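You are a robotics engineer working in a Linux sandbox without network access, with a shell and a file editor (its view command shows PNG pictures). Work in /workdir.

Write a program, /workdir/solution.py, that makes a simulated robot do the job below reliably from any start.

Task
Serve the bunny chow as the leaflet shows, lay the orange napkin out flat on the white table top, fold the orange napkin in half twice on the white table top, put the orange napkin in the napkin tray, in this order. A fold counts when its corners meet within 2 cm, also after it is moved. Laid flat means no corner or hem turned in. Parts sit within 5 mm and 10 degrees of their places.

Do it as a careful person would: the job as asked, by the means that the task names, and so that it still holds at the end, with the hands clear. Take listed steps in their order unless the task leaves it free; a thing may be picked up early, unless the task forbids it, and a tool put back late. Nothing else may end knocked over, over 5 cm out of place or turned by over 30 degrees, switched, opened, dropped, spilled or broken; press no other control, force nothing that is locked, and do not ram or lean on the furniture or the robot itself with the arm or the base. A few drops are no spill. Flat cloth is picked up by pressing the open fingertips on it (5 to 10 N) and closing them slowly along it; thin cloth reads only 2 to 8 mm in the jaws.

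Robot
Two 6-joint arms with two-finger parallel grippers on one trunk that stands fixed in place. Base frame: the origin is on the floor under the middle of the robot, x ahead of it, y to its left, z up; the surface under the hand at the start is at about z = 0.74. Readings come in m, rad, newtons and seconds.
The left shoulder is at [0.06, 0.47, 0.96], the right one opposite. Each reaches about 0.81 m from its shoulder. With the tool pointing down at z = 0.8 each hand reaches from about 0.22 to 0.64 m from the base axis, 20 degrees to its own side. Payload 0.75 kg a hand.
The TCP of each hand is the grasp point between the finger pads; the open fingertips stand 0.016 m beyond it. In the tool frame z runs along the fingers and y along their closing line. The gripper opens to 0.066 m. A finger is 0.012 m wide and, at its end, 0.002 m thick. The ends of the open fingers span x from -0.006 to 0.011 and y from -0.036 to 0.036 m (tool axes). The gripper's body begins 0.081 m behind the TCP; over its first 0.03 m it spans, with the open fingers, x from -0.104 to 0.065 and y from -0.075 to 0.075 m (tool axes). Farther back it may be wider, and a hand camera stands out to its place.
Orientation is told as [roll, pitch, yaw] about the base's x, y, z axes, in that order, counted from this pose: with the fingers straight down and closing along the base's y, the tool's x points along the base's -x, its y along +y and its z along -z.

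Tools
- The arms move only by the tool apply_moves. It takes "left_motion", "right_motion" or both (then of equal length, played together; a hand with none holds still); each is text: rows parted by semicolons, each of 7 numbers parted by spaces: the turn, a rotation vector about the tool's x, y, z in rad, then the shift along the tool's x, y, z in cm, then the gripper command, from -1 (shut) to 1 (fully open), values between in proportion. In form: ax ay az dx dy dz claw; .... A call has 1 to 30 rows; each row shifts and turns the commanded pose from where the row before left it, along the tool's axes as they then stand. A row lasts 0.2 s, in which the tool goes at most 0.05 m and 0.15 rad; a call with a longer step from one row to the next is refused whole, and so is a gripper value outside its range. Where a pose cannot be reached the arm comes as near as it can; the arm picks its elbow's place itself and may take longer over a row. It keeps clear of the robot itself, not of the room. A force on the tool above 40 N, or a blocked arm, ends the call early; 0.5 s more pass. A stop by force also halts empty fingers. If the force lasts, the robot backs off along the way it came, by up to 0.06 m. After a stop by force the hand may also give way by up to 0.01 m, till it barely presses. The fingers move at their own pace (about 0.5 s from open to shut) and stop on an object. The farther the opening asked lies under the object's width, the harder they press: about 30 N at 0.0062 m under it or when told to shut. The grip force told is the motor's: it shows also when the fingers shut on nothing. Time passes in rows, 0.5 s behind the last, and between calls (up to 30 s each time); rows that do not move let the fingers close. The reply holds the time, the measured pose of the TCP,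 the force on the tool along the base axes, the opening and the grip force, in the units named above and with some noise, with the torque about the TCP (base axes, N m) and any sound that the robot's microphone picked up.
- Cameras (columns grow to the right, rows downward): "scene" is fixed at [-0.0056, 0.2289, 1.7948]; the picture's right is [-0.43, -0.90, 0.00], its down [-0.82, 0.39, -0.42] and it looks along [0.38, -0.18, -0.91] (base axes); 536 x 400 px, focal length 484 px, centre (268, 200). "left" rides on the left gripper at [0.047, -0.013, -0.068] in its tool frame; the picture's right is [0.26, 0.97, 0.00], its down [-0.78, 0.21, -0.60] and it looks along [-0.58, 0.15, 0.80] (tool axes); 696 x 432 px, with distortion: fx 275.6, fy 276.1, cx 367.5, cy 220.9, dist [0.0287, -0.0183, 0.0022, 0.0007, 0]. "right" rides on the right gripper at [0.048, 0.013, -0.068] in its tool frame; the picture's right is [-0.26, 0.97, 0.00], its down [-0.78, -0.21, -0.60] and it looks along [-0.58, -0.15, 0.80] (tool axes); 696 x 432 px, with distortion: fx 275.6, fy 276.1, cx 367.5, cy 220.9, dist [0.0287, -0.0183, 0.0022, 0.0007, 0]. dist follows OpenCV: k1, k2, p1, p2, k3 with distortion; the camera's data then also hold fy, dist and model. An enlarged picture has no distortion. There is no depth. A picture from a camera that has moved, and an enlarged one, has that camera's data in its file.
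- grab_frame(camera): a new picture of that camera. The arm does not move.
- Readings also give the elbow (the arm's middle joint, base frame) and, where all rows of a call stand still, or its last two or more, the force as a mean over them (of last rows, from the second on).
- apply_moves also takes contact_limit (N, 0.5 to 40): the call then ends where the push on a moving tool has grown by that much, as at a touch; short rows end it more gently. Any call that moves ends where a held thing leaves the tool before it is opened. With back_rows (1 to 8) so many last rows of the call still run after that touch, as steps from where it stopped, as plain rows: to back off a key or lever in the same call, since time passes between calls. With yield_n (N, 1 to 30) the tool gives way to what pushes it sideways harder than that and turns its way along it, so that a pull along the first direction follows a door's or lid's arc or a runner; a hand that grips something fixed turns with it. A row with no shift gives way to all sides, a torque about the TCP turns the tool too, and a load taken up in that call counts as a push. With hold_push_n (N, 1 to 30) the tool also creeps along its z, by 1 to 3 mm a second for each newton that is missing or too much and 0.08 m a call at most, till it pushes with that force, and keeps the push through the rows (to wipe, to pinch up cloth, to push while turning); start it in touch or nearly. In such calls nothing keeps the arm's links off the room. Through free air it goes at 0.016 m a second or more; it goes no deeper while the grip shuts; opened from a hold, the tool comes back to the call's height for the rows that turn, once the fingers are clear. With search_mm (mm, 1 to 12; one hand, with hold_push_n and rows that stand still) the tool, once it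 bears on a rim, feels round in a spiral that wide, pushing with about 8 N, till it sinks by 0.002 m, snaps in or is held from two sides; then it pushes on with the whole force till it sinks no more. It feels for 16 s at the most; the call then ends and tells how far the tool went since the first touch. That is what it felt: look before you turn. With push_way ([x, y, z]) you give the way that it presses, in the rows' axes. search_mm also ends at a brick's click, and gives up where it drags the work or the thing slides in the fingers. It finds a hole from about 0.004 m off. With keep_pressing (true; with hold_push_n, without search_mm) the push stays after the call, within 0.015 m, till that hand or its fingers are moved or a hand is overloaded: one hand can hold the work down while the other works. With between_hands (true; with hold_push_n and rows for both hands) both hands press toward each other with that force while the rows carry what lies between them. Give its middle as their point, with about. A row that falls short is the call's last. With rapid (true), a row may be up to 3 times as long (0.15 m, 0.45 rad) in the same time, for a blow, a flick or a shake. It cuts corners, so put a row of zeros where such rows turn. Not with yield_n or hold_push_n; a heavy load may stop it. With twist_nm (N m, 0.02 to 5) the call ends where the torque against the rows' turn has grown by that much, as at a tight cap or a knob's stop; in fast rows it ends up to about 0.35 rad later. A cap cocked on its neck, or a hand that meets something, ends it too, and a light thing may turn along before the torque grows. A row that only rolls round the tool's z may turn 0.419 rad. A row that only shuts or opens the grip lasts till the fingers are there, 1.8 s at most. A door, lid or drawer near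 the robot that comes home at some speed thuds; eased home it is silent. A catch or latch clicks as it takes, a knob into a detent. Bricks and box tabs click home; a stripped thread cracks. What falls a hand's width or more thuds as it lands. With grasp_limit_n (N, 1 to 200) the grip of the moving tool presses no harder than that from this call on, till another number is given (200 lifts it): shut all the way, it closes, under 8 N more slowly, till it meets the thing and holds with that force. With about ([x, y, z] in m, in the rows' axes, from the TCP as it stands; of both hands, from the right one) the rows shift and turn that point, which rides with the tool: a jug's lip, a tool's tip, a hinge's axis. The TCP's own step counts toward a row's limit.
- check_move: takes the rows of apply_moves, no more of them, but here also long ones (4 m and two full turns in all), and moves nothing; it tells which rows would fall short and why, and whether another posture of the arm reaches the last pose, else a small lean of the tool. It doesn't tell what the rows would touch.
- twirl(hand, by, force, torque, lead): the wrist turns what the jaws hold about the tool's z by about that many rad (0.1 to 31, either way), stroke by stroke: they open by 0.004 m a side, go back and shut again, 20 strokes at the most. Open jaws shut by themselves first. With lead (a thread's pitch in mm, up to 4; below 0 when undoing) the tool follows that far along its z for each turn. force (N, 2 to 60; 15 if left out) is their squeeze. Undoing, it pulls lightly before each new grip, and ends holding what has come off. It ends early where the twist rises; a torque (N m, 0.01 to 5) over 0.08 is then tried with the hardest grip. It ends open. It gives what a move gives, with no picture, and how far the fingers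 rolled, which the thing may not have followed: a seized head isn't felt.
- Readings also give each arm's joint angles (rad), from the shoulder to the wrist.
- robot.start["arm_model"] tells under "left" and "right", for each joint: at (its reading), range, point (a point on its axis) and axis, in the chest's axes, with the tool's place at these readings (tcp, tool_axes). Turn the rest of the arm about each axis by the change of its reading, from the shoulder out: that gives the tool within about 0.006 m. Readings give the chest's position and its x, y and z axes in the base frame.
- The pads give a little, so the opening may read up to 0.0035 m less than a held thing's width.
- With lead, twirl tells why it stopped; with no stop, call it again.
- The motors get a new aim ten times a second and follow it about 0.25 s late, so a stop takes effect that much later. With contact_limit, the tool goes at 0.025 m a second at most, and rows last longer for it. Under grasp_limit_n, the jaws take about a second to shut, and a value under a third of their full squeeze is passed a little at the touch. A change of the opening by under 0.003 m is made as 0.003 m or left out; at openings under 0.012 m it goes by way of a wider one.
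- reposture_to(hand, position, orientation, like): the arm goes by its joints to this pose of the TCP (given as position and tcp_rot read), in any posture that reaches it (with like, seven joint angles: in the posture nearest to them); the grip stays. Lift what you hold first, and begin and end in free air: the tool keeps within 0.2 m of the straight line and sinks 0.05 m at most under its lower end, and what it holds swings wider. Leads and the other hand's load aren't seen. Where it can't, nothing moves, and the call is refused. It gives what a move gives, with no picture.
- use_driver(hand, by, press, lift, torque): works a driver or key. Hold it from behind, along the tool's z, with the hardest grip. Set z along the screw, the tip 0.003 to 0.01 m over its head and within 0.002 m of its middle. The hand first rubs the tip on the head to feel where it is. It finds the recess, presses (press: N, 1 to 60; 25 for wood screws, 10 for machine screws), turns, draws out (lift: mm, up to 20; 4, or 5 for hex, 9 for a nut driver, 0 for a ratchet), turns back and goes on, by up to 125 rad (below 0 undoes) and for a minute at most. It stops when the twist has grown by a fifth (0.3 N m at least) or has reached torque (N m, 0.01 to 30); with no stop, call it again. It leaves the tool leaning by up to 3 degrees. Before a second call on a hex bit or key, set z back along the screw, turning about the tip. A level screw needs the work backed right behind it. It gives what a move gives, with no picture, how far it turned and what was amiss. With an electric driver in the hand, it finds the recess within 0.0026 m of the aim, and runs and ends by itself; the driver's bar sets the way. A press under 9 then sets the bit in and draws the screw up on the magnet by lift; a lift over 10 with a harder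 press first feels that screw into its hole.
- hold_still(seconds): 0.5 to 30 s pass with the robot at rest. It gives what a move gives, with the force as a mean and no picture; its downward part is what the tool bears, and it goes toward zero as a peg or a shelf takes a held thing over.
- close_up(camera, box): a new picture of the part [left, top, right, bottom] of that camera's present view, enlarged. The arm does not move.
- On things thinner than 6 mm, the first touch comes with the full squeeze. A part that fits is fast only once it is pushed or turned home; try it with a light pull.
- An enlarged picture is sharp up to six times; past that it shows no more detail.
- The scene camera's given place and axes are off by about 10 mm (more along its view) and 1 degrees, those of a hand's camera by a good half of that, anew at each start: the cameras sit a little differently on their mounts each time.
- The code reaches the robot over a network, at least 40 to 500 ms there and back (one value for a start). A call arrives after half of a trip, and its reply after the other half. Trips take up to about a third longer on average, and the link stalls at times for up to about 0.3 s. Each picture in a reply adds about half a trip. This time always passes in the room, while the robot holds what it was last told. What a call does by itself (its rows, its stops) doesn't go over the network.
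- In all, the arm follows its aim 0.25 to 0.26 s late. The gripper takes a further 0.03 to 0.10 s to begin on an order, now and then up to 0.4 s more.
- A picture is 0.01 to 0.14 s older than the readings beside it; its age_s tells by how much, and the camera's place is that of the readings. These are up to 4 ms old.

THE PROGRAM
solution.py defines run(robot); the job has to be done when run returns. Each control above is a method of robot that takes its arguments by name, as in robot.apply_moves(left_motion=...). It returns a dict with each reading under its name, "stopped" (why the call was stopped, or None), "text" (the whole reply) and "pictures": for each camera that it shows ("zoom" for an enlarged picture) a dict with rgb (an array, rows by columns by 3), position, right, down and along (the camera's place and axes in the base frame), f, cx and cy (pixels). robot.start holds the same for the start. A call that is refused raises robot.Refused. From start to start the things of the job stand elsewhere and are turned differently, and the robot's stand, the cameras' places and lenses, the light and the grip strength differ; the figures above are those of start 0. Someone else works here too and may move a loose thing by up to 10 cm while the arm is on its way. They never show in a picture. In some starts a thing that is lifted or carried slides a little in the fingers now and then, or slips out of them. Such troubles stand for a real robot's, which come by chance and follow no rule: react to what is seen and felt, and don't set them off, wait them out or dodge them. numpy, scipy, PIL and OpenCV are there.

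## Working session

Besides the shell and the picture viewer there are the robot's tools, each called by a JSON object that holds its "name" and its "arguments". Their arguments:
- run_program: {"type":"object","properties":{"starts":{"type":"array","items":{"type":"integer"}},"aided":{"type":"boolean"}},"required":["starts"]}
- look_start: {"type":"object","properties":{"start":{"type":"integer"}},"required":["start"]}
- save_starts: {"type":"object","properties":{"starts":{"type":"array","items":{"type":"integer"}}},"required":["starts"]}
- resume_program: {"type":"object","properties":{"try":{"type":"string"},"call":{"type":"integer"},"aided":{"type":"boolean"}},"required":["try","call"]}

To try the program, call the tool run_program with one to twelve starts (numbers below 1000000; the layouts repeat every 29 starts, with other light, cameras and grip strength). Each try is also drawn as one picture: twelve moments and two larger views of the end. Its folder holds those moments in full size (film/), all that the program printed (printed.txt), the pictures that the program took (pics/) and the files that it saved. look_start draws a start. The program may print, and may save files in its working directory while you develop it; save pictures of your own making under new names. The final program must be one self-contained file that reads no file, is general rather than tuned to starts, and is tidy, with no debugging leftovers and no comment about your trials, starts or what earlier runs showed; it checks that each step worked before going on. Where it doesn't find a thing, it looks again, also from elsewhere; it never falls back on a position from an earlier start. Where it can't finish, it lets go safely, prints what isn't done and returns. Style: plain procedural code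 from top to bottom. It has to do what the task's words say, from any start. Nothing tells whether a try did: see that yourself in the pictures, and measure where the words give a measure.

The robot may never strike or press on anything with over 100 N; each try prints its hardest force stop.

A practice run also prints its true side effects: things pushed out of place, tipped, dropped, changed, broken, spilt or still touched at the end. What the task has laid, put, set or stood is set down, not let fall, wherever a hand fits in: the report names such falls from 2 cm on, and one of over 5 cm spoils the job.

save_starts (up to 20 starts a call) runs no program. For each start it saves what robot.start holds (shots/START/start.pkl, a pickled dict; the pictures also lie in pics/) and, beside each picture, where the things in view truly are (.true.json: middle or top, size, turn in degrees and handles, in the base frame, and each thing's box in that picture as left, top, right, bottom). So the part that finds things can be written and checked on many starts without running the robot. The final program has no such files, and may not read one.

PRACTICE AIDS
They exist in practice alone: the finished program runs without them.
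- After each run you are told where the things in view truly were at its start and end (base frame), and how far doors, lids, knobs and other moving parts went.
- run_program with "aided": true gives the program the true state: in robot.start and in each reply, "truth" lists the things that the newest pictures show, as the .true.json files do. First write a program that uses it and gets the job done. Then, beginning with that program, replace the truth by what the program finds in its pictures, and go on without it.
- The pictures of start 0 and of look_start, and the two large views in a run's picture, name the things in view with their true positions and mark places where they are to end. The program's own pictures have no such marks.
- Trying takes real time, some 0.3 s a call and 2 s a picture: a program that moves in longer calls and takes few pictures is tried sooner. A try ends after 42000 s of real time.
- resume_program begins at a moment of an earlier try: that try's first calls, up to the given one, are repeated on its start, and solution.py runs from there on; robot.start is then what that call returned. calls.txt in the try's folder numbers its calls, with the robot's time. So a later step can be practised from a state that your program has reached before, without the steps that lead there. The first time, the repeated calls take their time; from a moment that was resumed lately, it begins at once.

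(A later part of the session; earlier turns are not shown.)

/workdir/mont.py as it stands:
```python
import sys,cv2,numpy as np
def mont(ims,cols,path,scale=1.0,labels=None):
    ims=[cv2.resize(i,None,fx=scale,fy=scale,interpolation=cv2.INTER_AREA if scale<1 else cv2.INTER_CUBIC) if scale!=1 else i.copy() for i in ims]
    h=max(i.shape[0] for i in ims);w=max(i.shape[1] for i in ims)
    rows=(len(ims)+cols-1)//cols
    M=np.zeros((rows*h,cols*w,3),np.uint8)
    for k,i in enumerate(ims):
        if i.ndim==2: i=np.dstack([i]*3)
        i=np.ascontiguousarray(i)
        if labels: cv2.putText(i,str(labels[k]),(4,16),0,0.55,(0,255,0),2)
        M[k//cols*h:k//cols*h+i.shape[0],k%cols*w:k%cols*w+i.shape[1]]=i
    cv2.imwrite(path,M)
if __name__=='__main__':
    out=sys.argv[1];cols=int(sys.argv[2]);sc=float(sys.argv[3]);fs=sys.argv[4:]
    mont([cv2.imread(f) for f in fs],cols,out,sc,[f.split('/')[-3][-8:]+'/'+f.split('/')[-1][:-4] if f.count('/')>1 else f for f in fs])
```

```bash
cd /workdir; ls -R runs/003_start5; cat runs/003_start5/calls.txt; cut -c1-1800 runs/003_start5/printed.txt | tail -n +2 | head -50
```

```text
runs/003_start5:
calls.txt
film
film.png
pics
printed.txt
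solution.py

runs/003_start5/film:
00_0s.png
01_0s.png
02_0s.png
03_0s.png
04_0s.png
05_0s.png
06_5s.png
07_5s.png
08_5s.png
09_5s.png
10_5s.png
11_5s.png

runs/003_start5/pics:
000_left.json
000_left.png
000_right.json
000_right.png
000_scene.json
000_scene.png
001_zoom.json
001_zoom.png
002_zoom.json
002_zoom.png
003_zoom.json
003_zoom.png
004_zoom.json
004_zoom.png
005_zoom.json
005_zoom.png
1 0.2 s close_up
2 0.9 s close_up
3 1.5 s close_up
4 2.1 s close_up
5 2.7 s close_up
6 4.0 s apply_moves
7 4.5 s check_move
['Refused', 'start']
2.22 times; it has an f, cx and cy of its own
{'zoom': {'position': array([ 0.0645, -0.3268,  2.2287]), 'right': array([ 0.4624, -0.8867,  0.    ]), 'down': array([-0.8521, -0.4443, -0.2766]), 'along': array([ 0.2453,  0.1279, -0.961 ]), 'f': 1221.1, 'cx': 30.2, 'cy': 400.0, 'age_s': 0.089, 'rgb': (400, 536, 3)}}
time: 4.0
left_position: [0.3485, 0.0531, 1.0269]
left_tcp_rot: [0.014, 0.009, -0.005]
left_wrist_force: [5.4, -8.6, 4.4]
left_mean force: [6.15, -9.15, 5.07]
left_torque: [0.25, 0.08, 0.01]
left_finger_gap: 0.066
left_grasp_force: 0.1
left_joint angles: [0.965, 0.581, 0.0, 0.827, 0.0, 1.751, 0.96]
left_elbow: [0.1821, 0.2941, 1.178]
right_position: [0.3363, -0.3072, 1.0402]
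right_tcp_rot: [-0.009, 0.012, -0.004]
right_wrist_force: [1.0, 1.0, 0.9]
right_mean force: [1.19, 0.8, 1.19]
right_torque: [0.04, 0.05, -0.01]
right_finger_gap: 0.066
right_grasp_force: 0.2
right_joint angles: [0.534, -0.115, 0.0, 1.77, -0.002, 1.503, 0.538]
right_elbow: [0.0809, -0.4579, 1.265]
left joints allow a turn about the tool's z of: [4.014, -2.094]
right joints allow a turn about the tool's z of: [2.443, -3.491]
chest position: [0.0, 0.0001, 0.9601]
chest axes: [[1.0, 0.0, 0.0], [0.0, 1.0, 0.0], [0.0, 0.0, 1.0]]
dict_keys(['stopped', 'text', 'time', 'left_position', 'left_tcp_rot', 'left_wrist_force', 'left_mean force', 'left_torque', 'left_finger_gap', 'left_grasp_force', 'left_joint angles', 'left_elbow', 'right_position', 'right_tcp_rot', 'right_wrist_force', 'right_mean force', 'right_torque', 'right_finger_gap', 'right_grasp_force', 'right_joint angles', 'right_elbow', "left joints allow a turn about the tool's z of", "right joints allow a turn about the tool's z of", 'chest position', 'chest axes', 'truth', 'pictures'])
dict_keys([])
{'stopped': None, 'text': 'left hand would fall short: row 1 (row 1: the arm is stretched; short by 0.444 m and 0.0 rad; no clear posture reaches the last pose from here)', 'left hand would fall short': 'row 1 (row 1: the arm is stretched; short by 0.444 m and 0.0 rad; no clear posture reaches the last pose from here)', 'truth': [{'name': 'serving board', 'centre': [0.329, -0.271, 0.748], 'size': [0.224, 0.166, 0.016], 'yaw': -88.0, 'tilt': 0, 'foot_top_z': [0.74, 0.756]}, {'name': 'curry-filled loaf', 'centre': [0.518, -0.321, 0.77], 'size': [0.058, 0.076, 0.06], 'yaw': -5.0, 'tilt': 0, 'foot_top_z': [0.74, 0.8]}, {'name': 'bread plug', 'centre': [0.604, -0.318, 0.752], 'size': [0.04, 0.056, 0.024], 'yaw': -85.0, 'tilt': 0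, 'foot_top_z': [0.74, 0.764]}, {'name': 'sambal spoon', 'centre': [0.504, -0.141, 0.746], 'size': [0.111, 0.03, 0.012], 'yaw': 44.0, 'tilt': 0, 'foot_top_z': [0.74, 0.752]}, {'name': 'carrot sambal dish', 'centre': [0.59, -0.513, 0.756], 'size': [0.045, 0.045, 0.032], 'yaw': 118.0, 'tilt': 0, 'foot_top_z': [0.74, 0.772]}, {'name': 'chutney dish', 'centre': [0.546, -0.425, 0.756], 'size': [0.045, 0.045, 0.032], 'yaw': -122.0, 'tilt': 0, 'foot_top_z': [0.74, 0.772]}, {'name': 'raita dish', 'centre': [0.296, -0.529, 0.756], 'size': [0.045, 0.045, 0.032], 'yaw': -164.0, 'tilt': 0, 'foot_top_z': [0.74, 0.772]}, {'name': 'orange napkin', 'centre': [0.461, 0.053, 0.763], 'corners': [[0.57, 0.008, 0.762], [0.515, 0.132, 0.743], [0.384, 0.087, 0.741], [0.485, -0.08, 0.741]], 'top_z': 0.809, 'own_corners': [[0.442, 0.082, 0.74], [0.4, 0.023, 0.754], [0.485, -0.08, 0.741], [0.515, 0.132, 0.743]], 'lies_open': 0.29}, {'name': 'white table top', 'top': [0.556, -0.06, 0.74], 'size': [1.3, 0.64], 'yaw': -90.0}, {'name': 'tray', 'top': [0.428, 0.373, 0.745], 'size':
```

```bash
cd /workdir; python3 mont.py v/a.png 2 1.5 runs/003_start5/pics/00[2-5]_zoom.png
```

```text
(no output)
```

View /workdir/v/a.png

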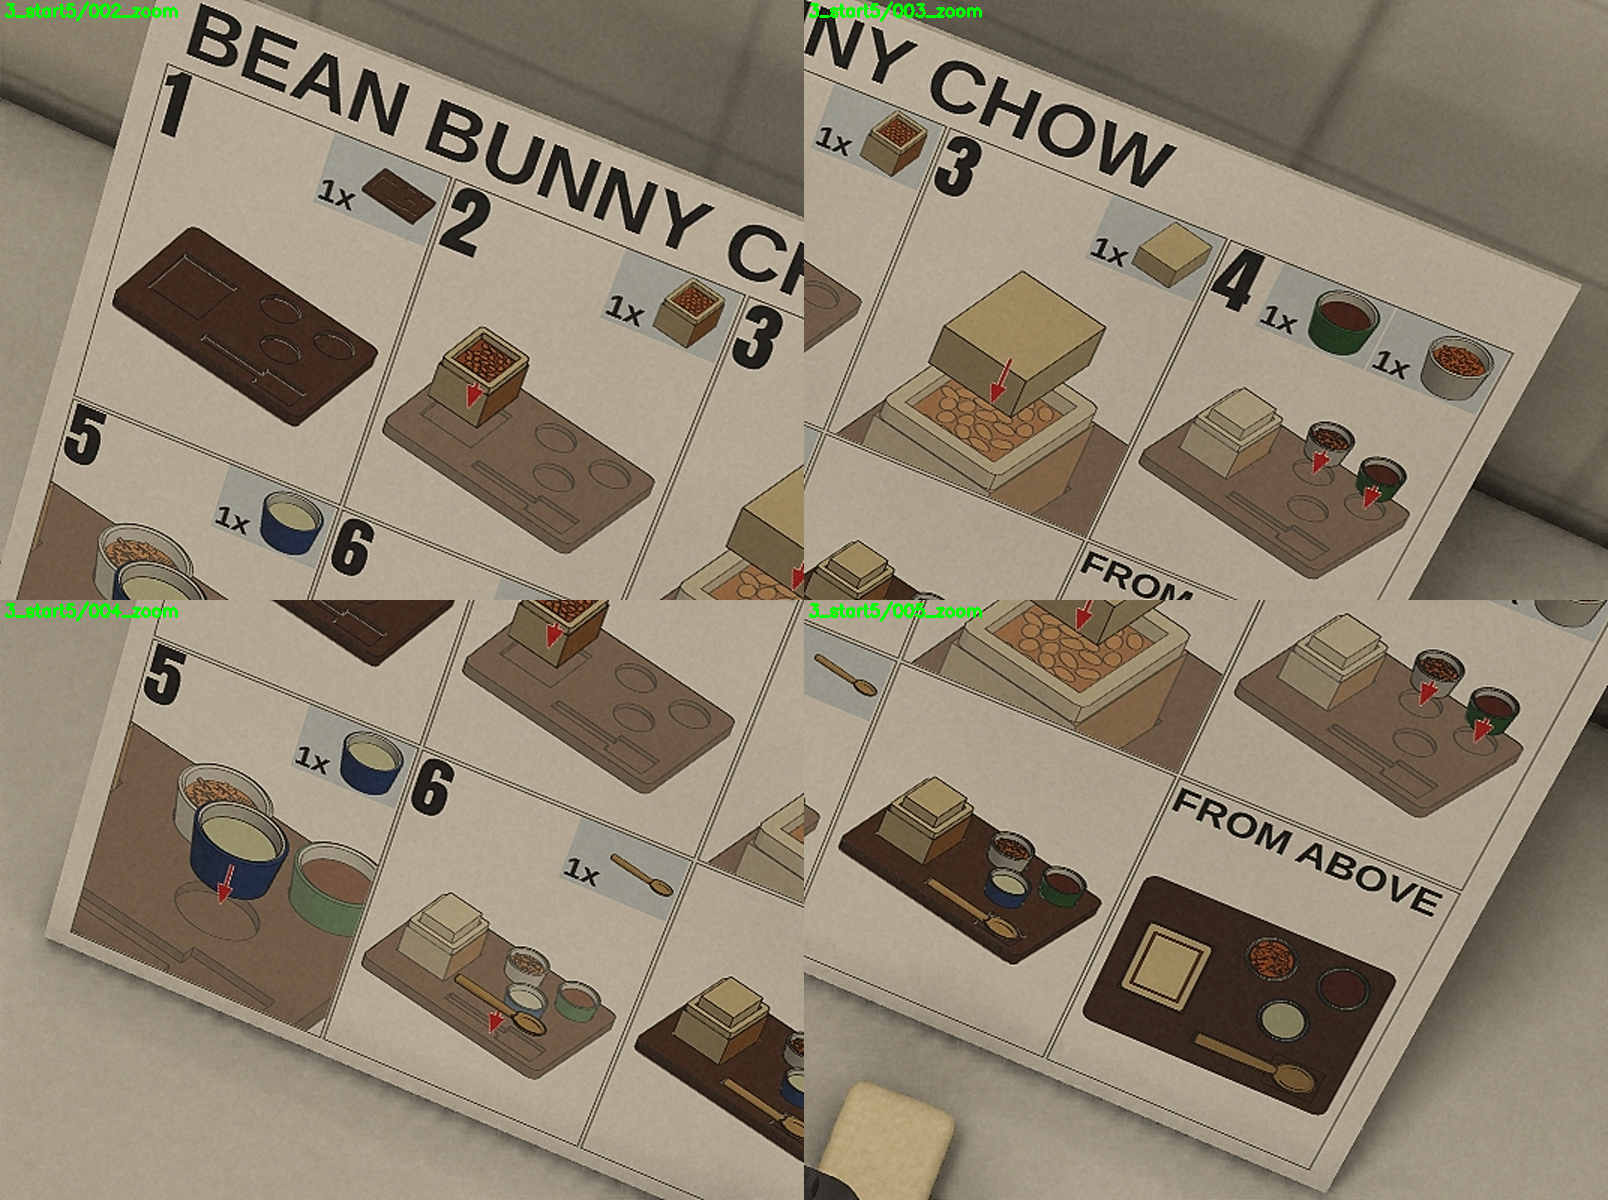

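View /workdir/runs/003_start5/film.png

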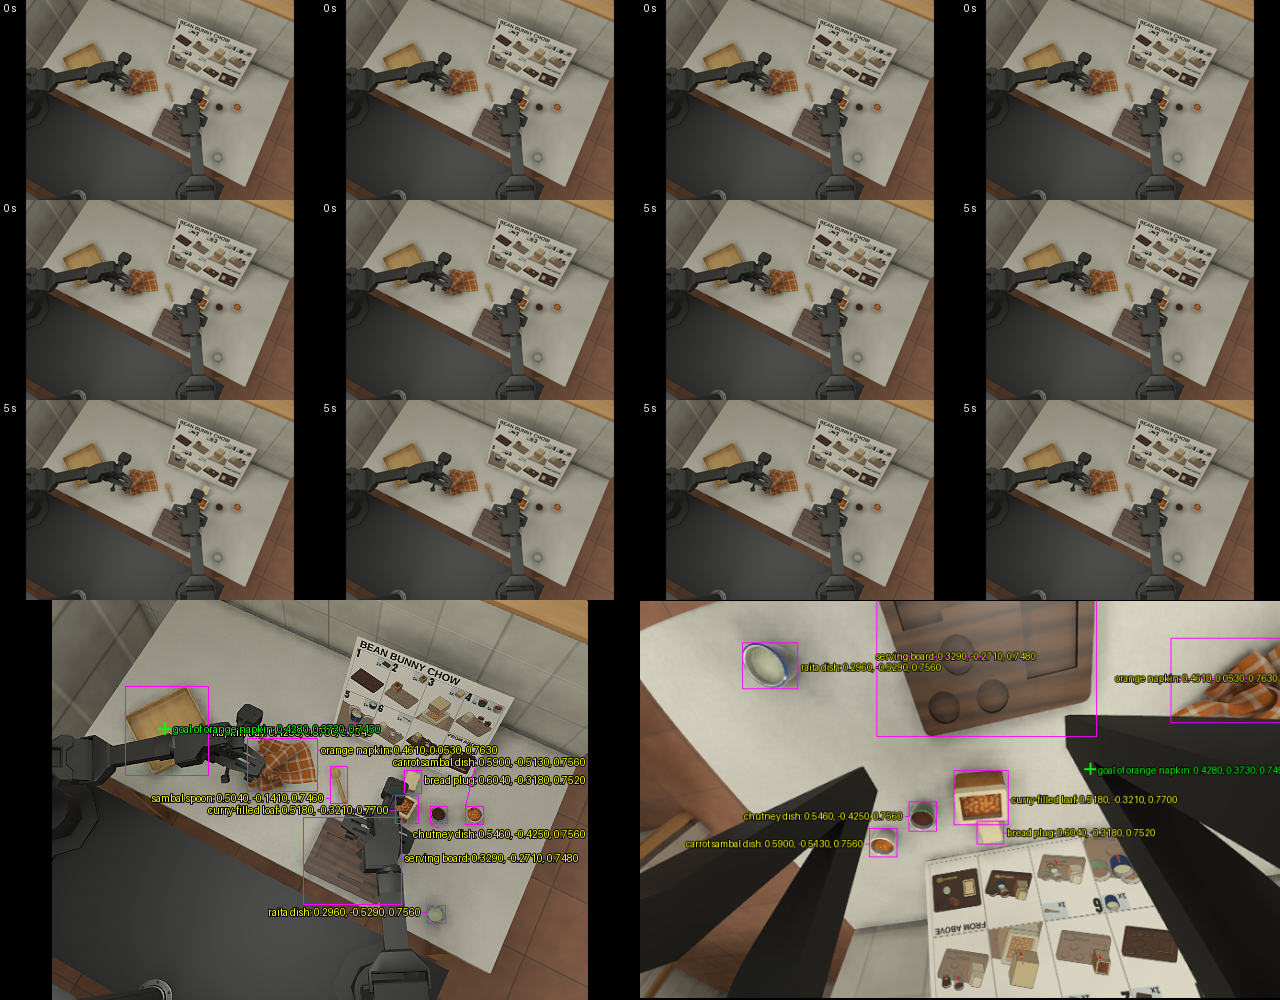

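```bash
cd /workdir; cat > solution.py <<'E'
import numpy as np, pickle, time, os
from scipy.spatial.transform import Rotation as Rot
R0=np.diag([-1.,1,-1])
def pose(r,h): return np.array(r[h+'_position']), Rot.from_euler('xyz',r[h+'_tcp_rot']).as_matrix()@R0
def ori(yaw,pitch=0,roll=0): return Rot.from_euler('xyz',[roll,pitch,yaw]).as_matrix()@R0
def rows(p,R,p1,R1,g,step=0.03):
    w=Rot.from_matrix(R.T@R1).as_rotvec()
    n=max(1,int(np.ceil(max(np.linalg.norm(p1-p)/step,np.linalg.norm(w)/0.14))))
    out=[]
    for i in range(n):
        Ri=R@Rot.from_rotvec(w*i/n).as_matrix()
        d=Ri.T@(p1-p)/n*100
        out.append(' '.join(f'{v:.5f}' for v in [*(w/n),*d,g]))
    return out
def run(robot):
    print(os.getcwd(), os.path.exists('/workdir/mont.py'))
    log=[]
    r=robot.start
    cmd={h:pose(r,h) for h in('left','right')}
    def go(h,p,R,g=1):
        t=time.time()
        rr=rows(*cmd[h],np.array(p),R,g)
        for i in range(0,len(rr),30):
            r=robot.apply_moves(**{h+'_motion':';'.join(rr[i:i+30])})
        cmd[h]=(np.array(p),R)
        q,Q=pose(r,h)
        print(h,np.round(p,3),'err',np.round((q-p)*1000,1),np.round(np.degrees(Rot.from_matrix(Q@R.T).as_rotvec()),2),r['stopped'],r[h+'_wrist_force'],r[h+'_joint angles'],len(rr),r['time'],round(time.time()-t,1))
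        return r
    def shot(h):
        t=time.time()
        r=robot.grab_frame(camera=h)
        log.append((h,last,r))
    B=np.array([t for t in r['truth'] if t['name']=='serving board'][0]['centre'])
    last=go('left',[0.3,0.35,1.0],ori(0))
    for dx,dy,z,yaw,pit,rol in [(-.04,0,.95,0,0,0),(-.04,0,.95,0,0.35,0),(-.04,0,.87,0,0.35,0),(0,0,.87,0,0.,0),(0,0,.81,0,0.,0),(0,-.03,.87,0.8,0.,0),(0,-.03,.87,1.57,0.,0),(0,0,.87,2.3,0.,0),(0,0,.87,1.57,0.,0),(0,0,.87,0,0,0),(0,.03,.87,-0.8,0.,0),(0,.03,.87,-1.5,0.,0),(0,0,.87,0,0,0),(0.1,0,.92,0,0.4,0),(0.2,0,.95,0,0.7,0),(0,0.15,.92,-1.0,0.2,0),(0,-0.15,.92,1.0,0.2,0),(0,0,.87,0,0,0),(0,0,.95,0,-0.3,0),(0,0,.87,0,0,0),(0,0,.87,0,0,.3),(0,0,.87,0,0,0),(0,0,.87,0,0,-.3),(0,0,.87,0,0,0)]:
        last=go('right',[B[0]+dx,B[1]+dy,z],ori(yaw,pit,rol))
        shot('right')
    for g in (0.5,0,-0.5,-1):
        last=go('right',*cmd['right'],g); print(last['right_finger_gap']); shot('right')
    pickle.dump((robot.start,log),open('log.pkl','wb'))
E
```

```text
(no output)
```

{"name": "run_program", "arguments": {"starts": [4], "aided": true}}

```text
start 4: the program ran to its end; ended at 60 s after 57 calls; force stops 0; side effects: none; picture: runs/004_start4/film.png
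truly, at the start (base frame, m): serving board middle [0.306, -0.225, 0.748], turned -90.0 degrees; curry-filled loaf middle [0.489, -0.283, 0.77], turned -157.0 degrees; bread plug middle [0.54, -0.162, 0.752], turned 11.0 degrees; sambal spoon middle [0.498, -0.047, 0.746], turned 32.0 degrees; carrot sambal dish middle [0.386, -0.446, 0.756], turned -2.0 degrees; chutney dish middle [0.38, -0.026, 0.756], turned 93.0 degrees; raita dish middle [0.306, -0.435, 0.756], turned -119.0 degrees; orange napkin middle [0.464, 0.106, 0.757], its own corners [[0.443, 0.14, 0.74], [0.389, 0.057, 0.761], [0.429, -0.034, 0.742], [0.568, 0.156, 0.741]], 36% lying open; white table top top [0.506, -0.01, 0.74], turned -90.0 degrees; tray top [0.449, 0.347, 0.745], turned -73.0 degrees; leaflet middle [0.716, -0.152, 0.873], turned -88.0 degrees; napkin tray middle [0.449, 0.347, 0.754], turned -73.0 degrees
truly, at the end (base frame, m): serving board middle [0.306, -0.225, 0.748], turned -90.0 degrees; curry-filled loaf middle [0.489, -0.283, 0.77], turned -157.0 degrees; bread plug middle [0.54, -0.162, 0.752], turned 11.0 degrees; sambal spoon middle [0.498, -0.047, 0.746], turned 32.0 degrees; carrot sambal dish middle [0.386, -0.446, 0.756], turned -2.0 degrees; chutney dish middle [0.38, -0.026, 0.756], turned 93.0 degrees; raita dish middle [0.306, -0.435, 0.756], turned -119.0 degrees; orange napkin middle [0.464, 0.106, 0.757], its own corners [[0.443, 0.14, 0.74], [0.389, 0.057, 0.761], [0.429, -0.034, 0.742], [0.568, 0.156, 0.741]], 36% lying open; white table top top [0.506, -0.01, 0.74], turned -90.0 degrees; tray top [0.449, 0.347, 0.745], turned -73.0 degrees; napkin tray middle [0.449, 0.347, 0.754], turned -73.0 degrees; leaflet middle [0.716, -0.152, 0.873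], turned -88.0 degrees
right [ 0.306 -0.225  0.87 ] err [ 1.2  0.8 -3.5] [-0.52  0.29 -0.11] None [7.5, 6.6, -2.9] [0.784, 0.171, 0.0, 2.039, -0.002, 0.942, 0.785] 11 30.7 1.3
right [ 0.406 -0.225  0.92 ] err [-1.2  0.1  0.9] [-0.11 -0.4   0.04] None [-10.8, -6.4, -0.9] [0.527, 0.517, 0.0, 1.344, 0.192, 1.625, 0.503] 4 32.6 0.7
right [ 0.506 -0.225  0.95 ] err [-31.3   1.3 -11.6] [-0.11 -6.13 -0.22] None [-18.1, -8.5, -1.9] [0.438, 0.979, 0.0, 0.504, 0.295, 2.185, 0.546] 4 34.3 0.6
right [ 0.306 -0.075  0.92 ] err [-30.3   0.1 -37.1] [-0.6  -5.58  0.12] None [5.6, 10.0, -2.6] [1.031, 0.353, 0.0, 1.709, 0.112, 0.956, 1.96] 9 37.1 1.1
right [ 0.306 -0.375  0.92 ] err [-29.9   2.2 -31.7] [ 0.43 -5.7  -0.54] None [7.7, 4.3, -0.7] [0.534, -0.15, 0.0, 2.365, -0.155, 1.025, -0.361] 15 41.2 1.6
right [ 0.306 -0.225  0.87 ] err [-25.1  -2.6 -29.3] [ 0.09 -6.19 -0.39] None [-4.8, -6.6, 1.5] [0.881, 0.134, 0.0, 2.211, -0.124, 0.73, 0.977] 8 43.9 1.1
right [ 0.306 -0.225  0.95 ] err [-32.7  -0.1 -33.5] [-0.03 -5.9  -0.63] None [5.2, 7.6, -1.8] [1.068, -0.099, 0.0, 2.25, -0.475, 0.852, 1.368] 3 45.5 0.6
right [ 0.306 -0.225  0.87 ] err [-25.4  -3.6 -29.2] [-0.16 -6.47  0.22] None [-5.0, -4.4, 3.0] [0.885, 0.133, 0.0, 2.215, -0.133, 0.73, 0.977] 3 47.1 0.6
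right [ 0.306 -0.225  0.87 ] err [-24.6   0.2 -32.5] [-0.55 -6.08  0.37] None [6.3, 6.5, -3.6] [0.75, 0.068, 0.0, 2.363, 0.325, 0.459, 0.454] 3 48.8 0.6
right [ 0.306 -0.225  0.87 ] err [-25.1  -2.6 -29.7] [ 0.38 -6.3  -0.38] None [-4.6, -5.8, 1.3] [0.881, 0.133, 0.0, 2.215, -0.122, 0.721, 0.976] 3 50.4 0.6
right [ 0.306 -0.225  0.87 ] err [-24.7  -2.5 -30. ] [ 0.55 -6.19 -0.43] None [-3.9, -6.9, 1.6] [0.979, 0.278, 0.0, 2.032, -0.286, 1.04, 1.176] 3 52.0 0.6
right [ 0.306 -0.225  0.87 ] err [-23.8  -0.6 -33.2] [-0.68 -6.3   0.13] None [5.0, 7.0, -4.0] [0.888, 0.157, 0.0, 2.199, -0.138, 0.731, 0.984] 3 53.7 0.6
right [ 0.306 -0.225  0.87 ] err [-24.3  -1.  -33.7] [-0.51 -6.19  0.09] None [4.8, 6.1, -3.7] [0.887, 0.155, 0.0, 2.203, -0.133, 0.728, 0.981] 1 55.1 0.5
0.05
right [ 0.306 -0.225  0.87 ] err [-24.3  -1.  -33.6] [-0.51 -6.19  0.09] None [5.0, 5.6, -4.2] [0.887, 0.155, 0.0, 2.203, -0.133, 0.728, 0.981] 1 56.5 0.5
0.033
right [ 0.306 -0.225  0.87 ] err [-24.6  -1.  -33.7] [-0.51 -6.19  0.09] None [5.0, 5.9, -4.4] [0.887, 0.154, 0.0, 2.203, -0.133, 0.728, 0.981] 1 58.0 0.5
0.017
right [ 0.306 -0.225  0.87 ] err [-24.7  -1.1 -33.7] [-0.51 -6.19  0.09] None [4.6, 5.9, -4.5] [0.887, 0.154, 0.0, 2.204, -0.133, 0.728, 0.981] 1 59.4 0.5
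0.0
```

```bash
cd /workdir; head -16 runs/004_start4/printed.txt; ls runs/004_start4 ; python3 mont.py v/a.png 4 0.6 runs/004_start4/pics/0{01,02,03,04,05,06,07,08,11,12,14,15,25,26,27,28}_right.png
```

```text
/workdir/runs/004_start4 True
left [0.3  0.35 1.  ] err [ 0.  -1.7 -0.8] [-0.52  0.12 -0.11] None [7.1, -3.5, 0.4] [0.464, -0.276, 0.0, 2.066, 0.009, 1.347, 0.459] 10 2.6 1.1
right [ 0.266 -0.225  0.95 ] err [ 3.2  1.5 -2.7] [-0.52  0.17  0.12] None [6.3, 8.4, 0.1] [0.869, -0.037, 0.0, 2.002, -0.002, 1.187, 0.867] 5 4.4 0.7
right [ 0.266 -0.225  0.95 ] err [ 0.3 -1.3  0.6] [-0.11 -0.86  0.04] None [-6.8, -5.9, -2.1] [0.731, 0.094, 0.0, 1.866, 0.222, 1.44, 0.672] 3 6.0 0.6
right [ 0.266 -0.225  0.87 ] err [2.1 0.8 3.6] [ 0.27 -1.03  0.13] None [0.4, 0.9, 4.4] [0.731, 0.223, 0.0, 1.977, 0.239, 1.201, 0.613] 3 7.6 0.6
right [ 0.306 -0.225  0.87 ] err [ 0.3 -0.2 -2.6] [-0.4  0.4 -0.4] None [8.2, 7.8, -2.7] [0.782, 0.168, 0.0, 2.042, 0.002, 0.942, 0.787] 3 9.2 0.6
right [ 0.306 -0.225  0.81 ] err [2.  0.6 5.5] [ 0.4  -0.69 -0.28] None [0.7, 1.3, 4.6] [0.782, 0.278, 0.0, 2.101, -0.005, 0.75, 0.791] 2 10.7 0.6
right [ 0.306 -0.255  0.87 ] err [ 0.7  0.6 -1.9] [-0.37  0.04  0.06] None [3.5, 3.9, -4.6] [0.721, 0.108, 0.0, 2.122, -0.005, 0.916, -0.077] 6 13.0 0.9
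right [ 0.306 -0.255  0.87 ] err [ 1.  -0.3 -2. ] [-0.51  0.12 -0.57] None [3.7, 3.3, -3.2] [0.719, 0.108, 0.0, 2.122, -0.007, 0.918, -0.838] 6 15.2 0.9
right [ 0.306 -0.225  0.87 ] err [ 2.1 -2.3  1.5] [ 0.22 -0.34 -0.34] None [-6.1, -6.3, -1.0] [0.777, 0.148, 0.0, 2.053, -0.005, 0.935, -1.515] 6 17.4 0.9
right [ 0.306 -0.225  0.87 ] err [ 1.2 -1.1  1.2] [-0.   -0.29  0.06] None [-0.9, -1.7, 1.6] [0.78, 0.152, 0.0, 2.049, -0.005, 0.937, -0.789] 6 19.7 0.9
right [ 0.306 -0.225  0.87 ] err [ 0.9 -0.6  1.2] [ 0.   -0.29  0.11] None [-1.6, -0.8, 0.8] [0.782, 0.152, 0.0, 2.049, -0.005, 0.937, 0.784] 12 23.1 1.4
right [ 0.306 -0.195  0.87 ] err [ 0.6 -1.5  1.9] [ 0.2  -0.53  0.12] None [-5.7, -7.3, -0.7] [0.84, 0.206, 0.0, 1.967, -0.005, 0.96, 1.639] 6 25.3 0.9
right [ 0.306 -0.195  0.87 ] err [ 0.8 -1.   1.2] [-0.04 -0.29  0.17] None [-4.5, -5.4, 2.6] [0.84, 0.211, 0.0, 1.963, -0.005, 0.965, 2.339] 5 27.4 0.8
right [ 0.306 -0.225  0.87 ] err [ 1.2  0.8 -3.5] [-0.52  0.29 -0.11] None [7.5, 6.6, -2.9] [0.784, 0.171, 0.0, 2.039, -0.002, 0.942, 0.785] 11 30.7 1.3
right [ 0.406 -0.225  0.92 ] err [-1.2  0.1  0.9] [-0.11 -0.4   0.04] None [-10.8, -6.4, -0.9] [0.527, 0.517, 0.0, 1.344, 0.192, 1.625, 0.503] 4 32.6 0.7
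calls.txt
film
film.png
log.pkl
pics
printed.txt
solution.py
[ WARN:0@0.010] global loadsave.cpp:275 findDecoder imread_('runs/004_start4/pics/001_right.png'): can't open/read file: check file path/integrity
[ WARN:0@0.010] global loadsave.cpp:275 findDecoder imread_('runs/004_start4/pics/002_right.png'): can't open/read file: check file path/integrity
[ WARN:0@0.022] global loadsave.cpp:275 findDecoder imread_('runs/004_start4/pics/004_right.png'): can't open/read file: check file path/integrity
[ WARN:0@0.022] global loadsave.cpp:275 findDecoder imread_('runs/004_start4/pics/005_right.png'): can't open/read file: check file path/integrity
[ WARN:0@0.033] global loadsave.cpp:275 findDecoder imread_('runs/004_start4/pics/007_right.png'): can't open/read file: check file path/integrity
[ WARN:0@0.043] global loadsave.cpp:275 findDecoder imread_('runs/004_start4/pics/011_right.png'): can't open/read file: check file path/integrity
[ WARN:0@0.054] global loadsave.cpp:275 findDecoder imread_('runs/004_start4/pics/014_right.png'): can't open/read file: check file path/integrity
[ WARN:0@0.064] global loadsave.cpp:275 findDecoder imread_('runs/004_start4/pics/025_right.png'): can't open/read file: check file path/integrity
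[ WARN:0@0.064] global loadsave.cpp:275 findDecoder imread_('runs/004_start4/pics/026_right.png'): can't open/read file: check file path/integrity
[ WARN:0@0.074] global loadsave.cpp:275 findDecoder imread_('runs/004_start4/pics/028_right.png'): can't open/read file: check file path/integrity
Traceback (most recent call last):
  File "/workdir/mont.py", line 15, in <module>
    mont([cv2.imread(f) for f in fs],cols,out,sc,[f.split('/')[-3][-8:]+'/'+f.split('/')[-1][:-4] if f.count('/')>1 else f for f in fs])
    ~~~~^^^^^^^^^^^^^^^^^^^^^^^^^^^^^^^^^^^^^^^^^^^^^^^^^^^^^^^^^^^^^^^^^^^^^^^^^^^^^^^^^^^^^^^^^^^^^^^^^^^^^^^^^^^^^^^^^^^^^^^^^^^^^^^^
  File "/workdir/mont.py", line 3, in mont
    ims=[cv2.resize(i,None,fx=scale,fy=scale,interpolation=cv2.INTER_AREA if scale<1 else cv2.INTER_CUBIC) if scale!=1 else i.copy() for i in ims]
         ~~~~~~~~~~^^^^^^^^^^^^^^^^^^^^^^^^^^^^^^^^^^^^^^^^^^^^^^^^^^^^^^^^^^^^^^^^^^^^^^^^^^^^^^^^^^^^^^^
cv2.error: OpenCV(4.12.0) /io/opencv/modules/imgproc/src/resize.cpp:4208: error: (-215:Assertion failed) !ssize.empty() in function 'resize'
```

View /workdir/v/a.png

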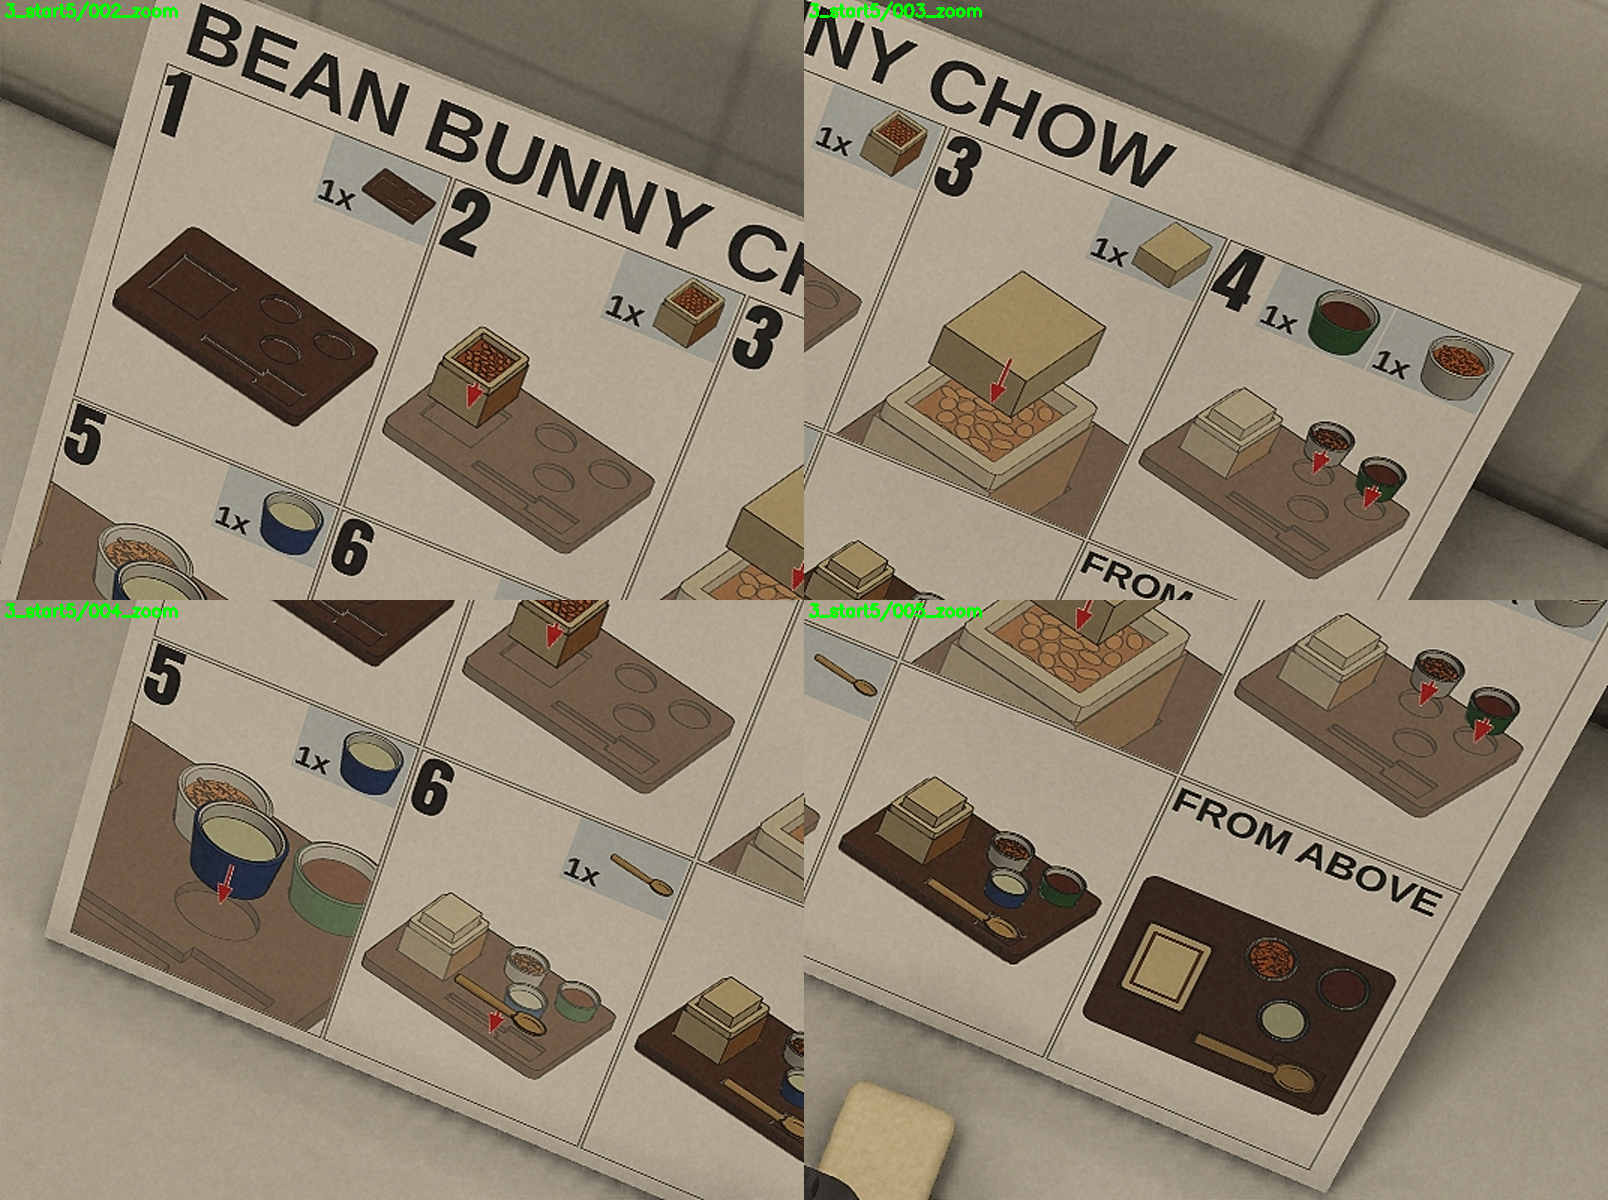

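```bash
cd /workdir; ls runs/004_start4/pics | grep png | tr '\n' ' '; python3 mont.py v/a.png 4 0.58 $(ls runs/004_start4/pics/*right.png | sed -n '2,9p;12,13p;15,16p;26,29p')
```

```text
000_left.png 000_right.png 000_scene.png 003_right.png 006_right.png 008_right.png 010_right.png 012_right.png 015_right.png 017_right.png 019_right.png 022_right.png 024_right.png 027_right.png 029_right.png 032_right.png 034_right.png 036_right.png 039_right.png 041_right.png 044_right.png 046_right.png 048_right.png 050_right.png 053_right.png 055_right.png 057_right.png 060_right.png 062_right.png 064_right.png 066_right.png 
```

View /workdir/v/a.png

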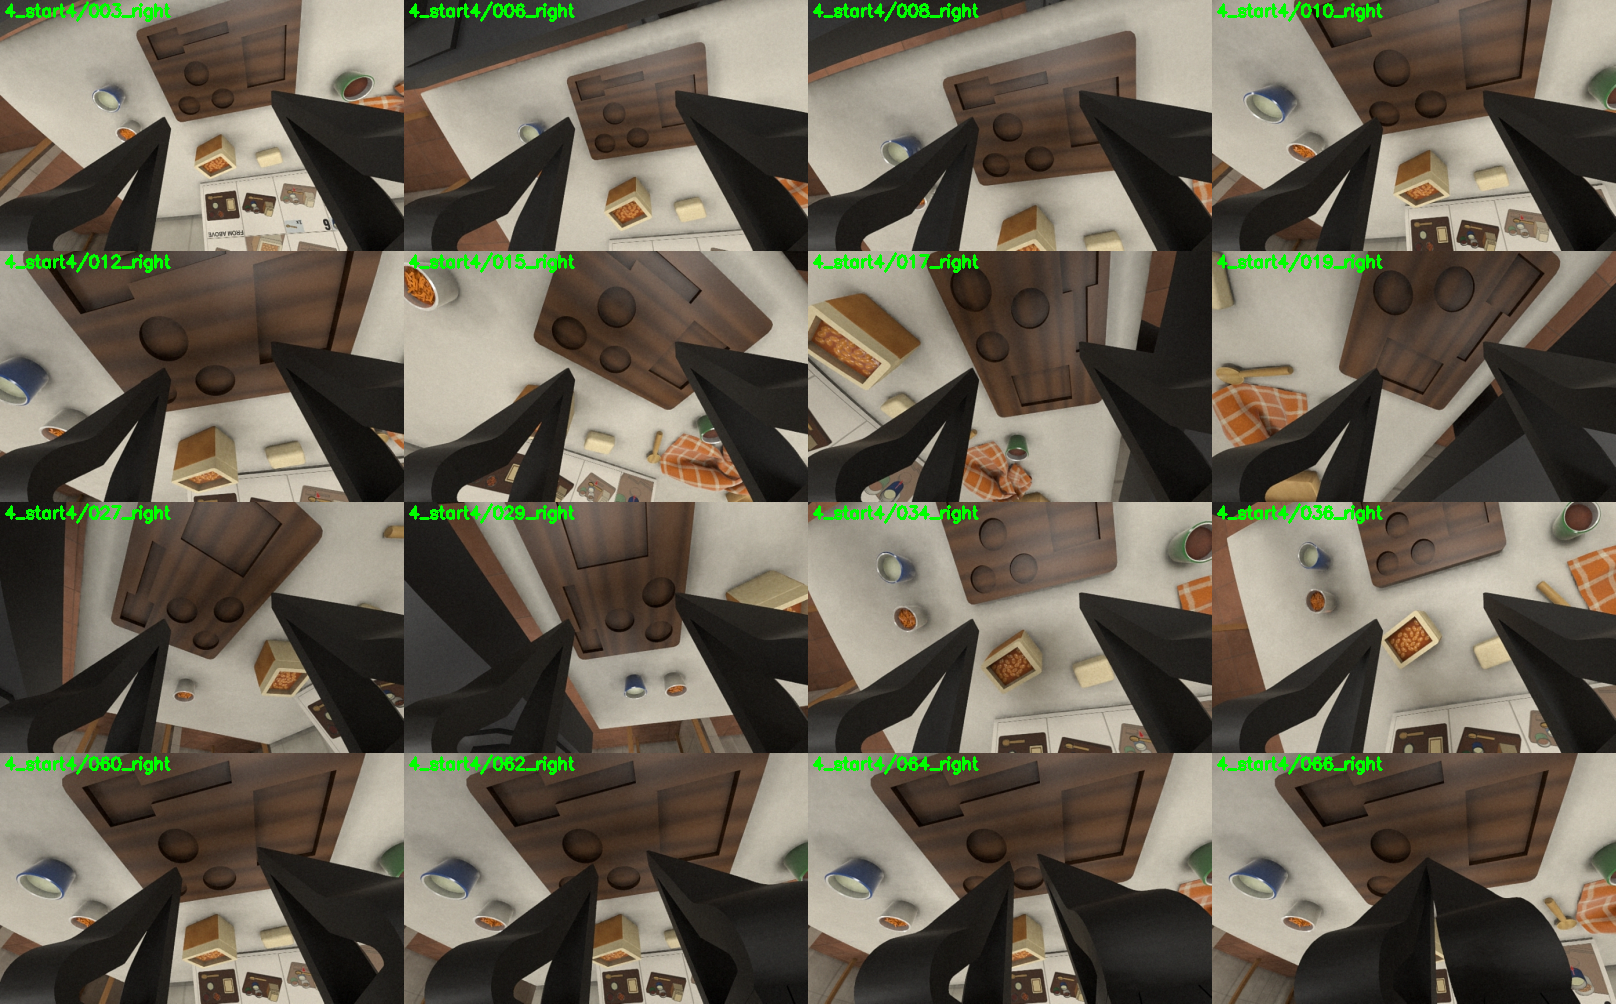

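```bash
cd /workdir; cat > dv.py <<'E'
import numpy as np, cv2, pickle, json, glob
from scipy.spatial.transform import Rotation as Rot
from scipy import ndimage as ndi
from scipy.optimize import least_squares
from mont import mont
np.set_printoptions(precision=4,suppress=True,linewidth=180)
R0=np.diag([-1.,1,-1])
def rpose(r,h): return np.array(r[h+'_position']), Rot.from_euler('xyz',r[h+'_tcp_rot']).as_matrix()@R0
def mkcam(p):
    R=np.array([p['right'],p['down'],p['along']]).T
    U,_,V=np.linalg.svd(R)
    return dict(p=np.array(p['position'],float),R=U@V,fx=p['f'],fy=p.get('fy',p['f']),cx=p['cx'],cy=p['cy'],dist=np.array(p.get('dist',[0]*5),float),rgb=p.get('rgb'))
def proj(c,P):
    Q=(np.asarray(P)-c['p'])@c['R']
    x=Q[...,0]/Q[...,2];y=Q[...,1]/Q[...,2]
    k1,k2,p1,p2,k3=c['dist'];r2=x*x+y*y;s=1+r2*(k1+r2*(k2+r2*k3))
    return np.stack([c['fx']*(x*s+2*p1*x*y+p2*(r2+2*x*x))+c['cx'],c['fy']*(y*s+p1*(r2+2*y*y)+2*p2*x*y)+c['cy']],-1)
def moved(c,x,about=None):
    d=dict(c);dR=Rot.from_rotvec(x[3:6]).as_matrix()
    a=c['p'] if about is None else about
    d['R']=dR@c['R'];d['p']=a+dR@(c['p']-a)+x[:3];return d
def rrect(a,b,r,step=0.004):
    P=[];N=[]
    for k,(sx,sy) in enumerate([(1,1),(-1,1),(-1,-1),(1,-1)]):
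        for t in np.linspace(0,np.pi/2,5)[1:-1]+k*np.pi/2:
            n=np.array([np.cos(t),np.sin(t)]);P.append(np.array([sx*(a-r),sy*(b-r)])+r*n);N.append(n)
    for s in (1,-1):
        for t in np.arange(-(a-r),a-r,step): P.append([t,s*b]);N.append([0,s])
        for t in np.arange(-(b-r),b-r,step): P.append([s*a,t]);N.append([s,0])
    return np.array(P),np.array(N,float)
def rz(a): return Rot.from_rotvec([0,0,a]).as_matrix()
def ortho(c,origin,R,xs,ys,z):
    X,Y=np.meshgrid(xs,ys);P=np.stack([X,Y,np.zeros_like(X)],-1)@R.T+np.array([origin[0],origin[1],z])
    uv=proj(c,P).astype(np.float32)
    return cv2.remap(c['rgb'],uv[...,0],uv[...,1],cv2.INTER_CUBIC)
E
cat > t1.py <<'E'
from dv import *
st,log=pickle.load(open('runs/004_start4/log.pkl','rb'))
B=[t for t in st['truth'] if t['name']=='serving board'][0];print(B)
RB=rz(np.radians(B['yaw']));OB=np.array(B['centre'][:2]+[0])
P2,N2=rrect(.112,.083,.010)
ims=[];cams=[]
for k,(h,m,r) in enumerate(log[:24]):
    c0=mkcam(r['pictures'][h]);g=cv2.GaussianBlur(c0['rgb'][...,1].astype(np.float32),(0,0),0.8)
    tcp=rpose(m,h)[0]
    x=np.zeros(6)
    if cams: x=cams[-1][0].copy()*(k>0)
    for w in (30,30,15,8,4,3):
        c=moved(c0,x,tcp)
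        P=np.c_[P2,np.zeros(len(P2))]@RB.T+OB;N=np.c_[N2,np.zeros(len(P2))]@RB.T
        P[:,2]=np.where(((c['p']-P)*N).sum(1)>0,.74,.756)
        uv=proj(c,P);t=proj(c,P+np.cross([0,0,1],N)*1e-3)-uv;t/=np.linalg.norm(t,axis=1)[:,None]
        n=np.c_[t[:,1],-t[:,0]];n*=np.sign(((proj(c,P+N*1e-3)-uv)*n).sum(1))[:,None]
        s=np.arange(-w-3,w+3.1,.5)
        S=uv[:,None]+n[:,None]*s[None,:,None]
        pr=ndi.map_coordinates(g,[S[...,1],S[...,0]],order=1,cval=np.nan)
        prr=ndi.map_coordinates(c0['rgb'][...,0].astype(float)-c0['rgb'][...,2],[S[...,1],S[...,0]],order=1,cval=np.nan)
        gr=np.nan_to_num(pr[:,7:-5]-pr[:,5:-7])*(prr[:,:-12]>12)
        j=gr.argmax(1);ok=gr.max(1)>12
        tg=uv+n*s[6:-6][j][:,None]
        f=lambda x:np.r_[((proj(moved(c0,x,tcp),P[ok])-tg[ok])*n[ok]).sum(1),x[:3]/.02,x[3:]/.1]
        x=least_squares(f,x,loss='cauchy',f_scale=w/6).x
    res=f(x)[:-6]
    Rt=rpose(m,h)[1]
    print(k,np.round(tcp,3),'dp',np.round(x[:3]*1e3,1),'dr',np.round(np.degrees(x[3:]),2),'tool',np.round(Rt.T@x[:3]*1e3,1),np.round(np.degrees(Rt.T@x[3:]),2),ok.sum(),round(np.median(abs(res)),2))
    c=moved(c0,x,tcp);cams.append((x,c))
    ims.append(ortho(c,OB,RB,np.arange(-.125,.125,.0004),np.arange(.095,-.095,-.0004),.756)[...,::-1])
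mont([ims[i] for i in (1,2,3,5,6,10)],3,'v/a.png',0.85)
pickle.dump(cams,open('cams4.pkl','wb'))
E
python3 t1.py
```

```text
{'name': 'serving board', 'centre': [0.306, -0.225, 0.748], 'size': [0.224, 0.166, 0.016], 'yaw': -90.0, 'tilt': 0, 'foot_top_z': [0.74, 0.756]}
0 [ 0.269 -0.224  0.947] dp [-3.  -1.7  1.2] dr [-1.8  -2.24  0.64] tool [ 3.  -1.7 -1.2] [ 1.81 -2.24 -0.62] 149 0.02
1 [ 0.266 -0.226  0.951] dp [-1.7 -3.4  1.7] dr [-2.18 -1.61  0.74] tool [ 2.2 -3.4 -1.1] [ 2.3  -1.61  0.02] 162 0.01
2 [ 0.268 -0.224  0.874] dp [-3.1 -3.4  1.8] dr [-2.07 -1.53  1.21] tool [ 3.6 -3.3 -0.7] [ 2.36 -1.52 -0.48] 141 0.02
3 [ 0.306 -0.225  0.867] dp [-3.5 -1.8  1.2] dr [-1.56 -1.65  1.23] tool [ 3.5 -1.8 -1.1] [ 1.55 -1.67 -1.21] 99 0.02
4 [ 0.308 -0.224  0.816] dp [-4.4 -0.8  1. ] dr [-1.46 -1.44  1.45] tool [ 4.4 -0.9 -1. ] [ 1.44 -1.44 -1.48] 88 0.03
5 [ 0.307 -0.254  0.868] dp [-0.  -5.5  1.3] dr [-1.23 -1.06  1.29] tool [ 4.  -3.9 -1.3] [ 1.62  0.14 -1.29] 130 0.01
6 [ 0.307 -0.255  0.868] dp [ 4.4 -6.6  1.6] dr [-1.13 -0.51  1.34] tool [ 6.6 -4.5 -1.6] [ 0.54  1.12 -1.34] 121 0.02
7 [ 0.308 -0.227  0.872] dp [ 7.6 -2.9  1.6] dr [-1.63 -0.37  1.23] tool [ 7.2 -3.8 -1.6] [-0.8   1.46 -1.24] 118 0.01
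8 [ 0.307 -0.226  0.871] dp [ 3.8 -5.5  1.3] dr [-1.32 -0.87  1.18] tool [ 5.5 -3.8 -1.3] [ 0.87  1.31 -1.19] 110 0.02
9 [ 0.307 -0.226  0.871] dp [-3.1 -1.4  1.4] dr [-1.65 -1.58  1.12] tool [ 3.1 -1.4 -1.4] [ 1.65 -1.58 -1.13] 100 0.02
10 [ 0.307 -0.196  0.872] dp [-2.9  3.4  1.2] dr [-2.09 -1.8   1.1 ] tool [ 4.5  0.3 -1.3] [ 0.17 -2.74 -1.12] 128 0.01
11 [ 0.307 -0.196  0.871] dp [-0.1  6.1  1.1] dr [-2.43 -1.58  1.14] tool [ 6.1  0.3 -1.2] [-1.4  -2.54 -1.15] 115 0.01
12 [ 0.307 -0.224  0.866] dp [-3.2 -1.8  1.1] dr [-1.59 -1.62  1.28] tool [ 3.2 -1.8 -1.1] [ 1.59 -1.63 -1.25] 98 0.01
13 [ 0.405 -0.225  0.921] dp [-9.7  7.3 -3.6] dr [-5.86 -3.04  1.37] tool [7.6 7.3 7. ] [ 5.94 -3.04  0.98] 73 0.1
14 [ 0.475 -0.224  0.938] dp [-5.5  3.1  4.1] dr [-3.53 -1.84 -0.27] tool [ 6.9  3.1 -0.3] [ 2.77 -1.85  2.2 ] 106 0.03
15 [ 0.276 -0.075  0.883] dp [-3.5  4.1  0.4] dr [-1.91 -2.1   0.88] tool [ 5.4 -0.6  0.3] [-0.57 -2.67 -1.18] 137 0.01
16 [ 0.276 -0.373  0.888] dp [ 1.6 -6.3  3.8] dr [-1.47 -0.92  1.17] tool [ 4.8 -5.  -2.8] [ 1.73  0.63 -1.  ] 124 0.02
17 [ 0.281 -0.228  0.841] dp [-4.1 -0.1  0.9] dr [-1.29 -1.77  1.45] tool [ 3.9 -0.1 -1.4] [ 1.11 -1.78 -1.58] 108 0.04
18 [ 0.273 -0.225  0.916] dp [-2.8  1.   0.8] dr [-0.69 -2.44  1.21] tool [ 2.3  0.9 -1.9] [ 0.14 -2.45 -1.37] 104 0.01
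19 [ 0.281 -0.229  0.841] dp [-4.3 -0.3  0.9] dr [-1.3  -1.78  1.4 ] tool [ 4.1 -0.2 -1.3] [ 1.14 -1.78 -1.53] 104 0.02
20 [ 0.281 -0.225  0.838] dp [-7.7 -0.9 -1.3] dr [-1.09 -1.06  1.54] tool [ 7.8 -1.   0.2] [ 0.92 -0.54 -1.88] 115 0.01
21 [ 0.281 -0.228  0.84 ] dp [-4.3 -0.5  0.9] dr [-1.25 -1.8   1.45] tool [ 4.2 -0.5 -1.4] [ 1.07 -1.79 -1.59] 106 0.01
22 [ 0.281 -0.228  0.84 ] dp [-1.3  1.3  2.6] dr [-1.35 -2.15  1.49] tool [ 1.   0.4 -3. ] [ 1.16 -2.53 -0.94] 92 0.02
23 [ 0.282 -0.226  0.837] dp [-4.3 -0.7  1. ] dr [-1.16 -1.83  1.53] tool [ 4.2 -0.7 -1.5] [ 0.99 -1.84 -1.63] 105 0.02
```

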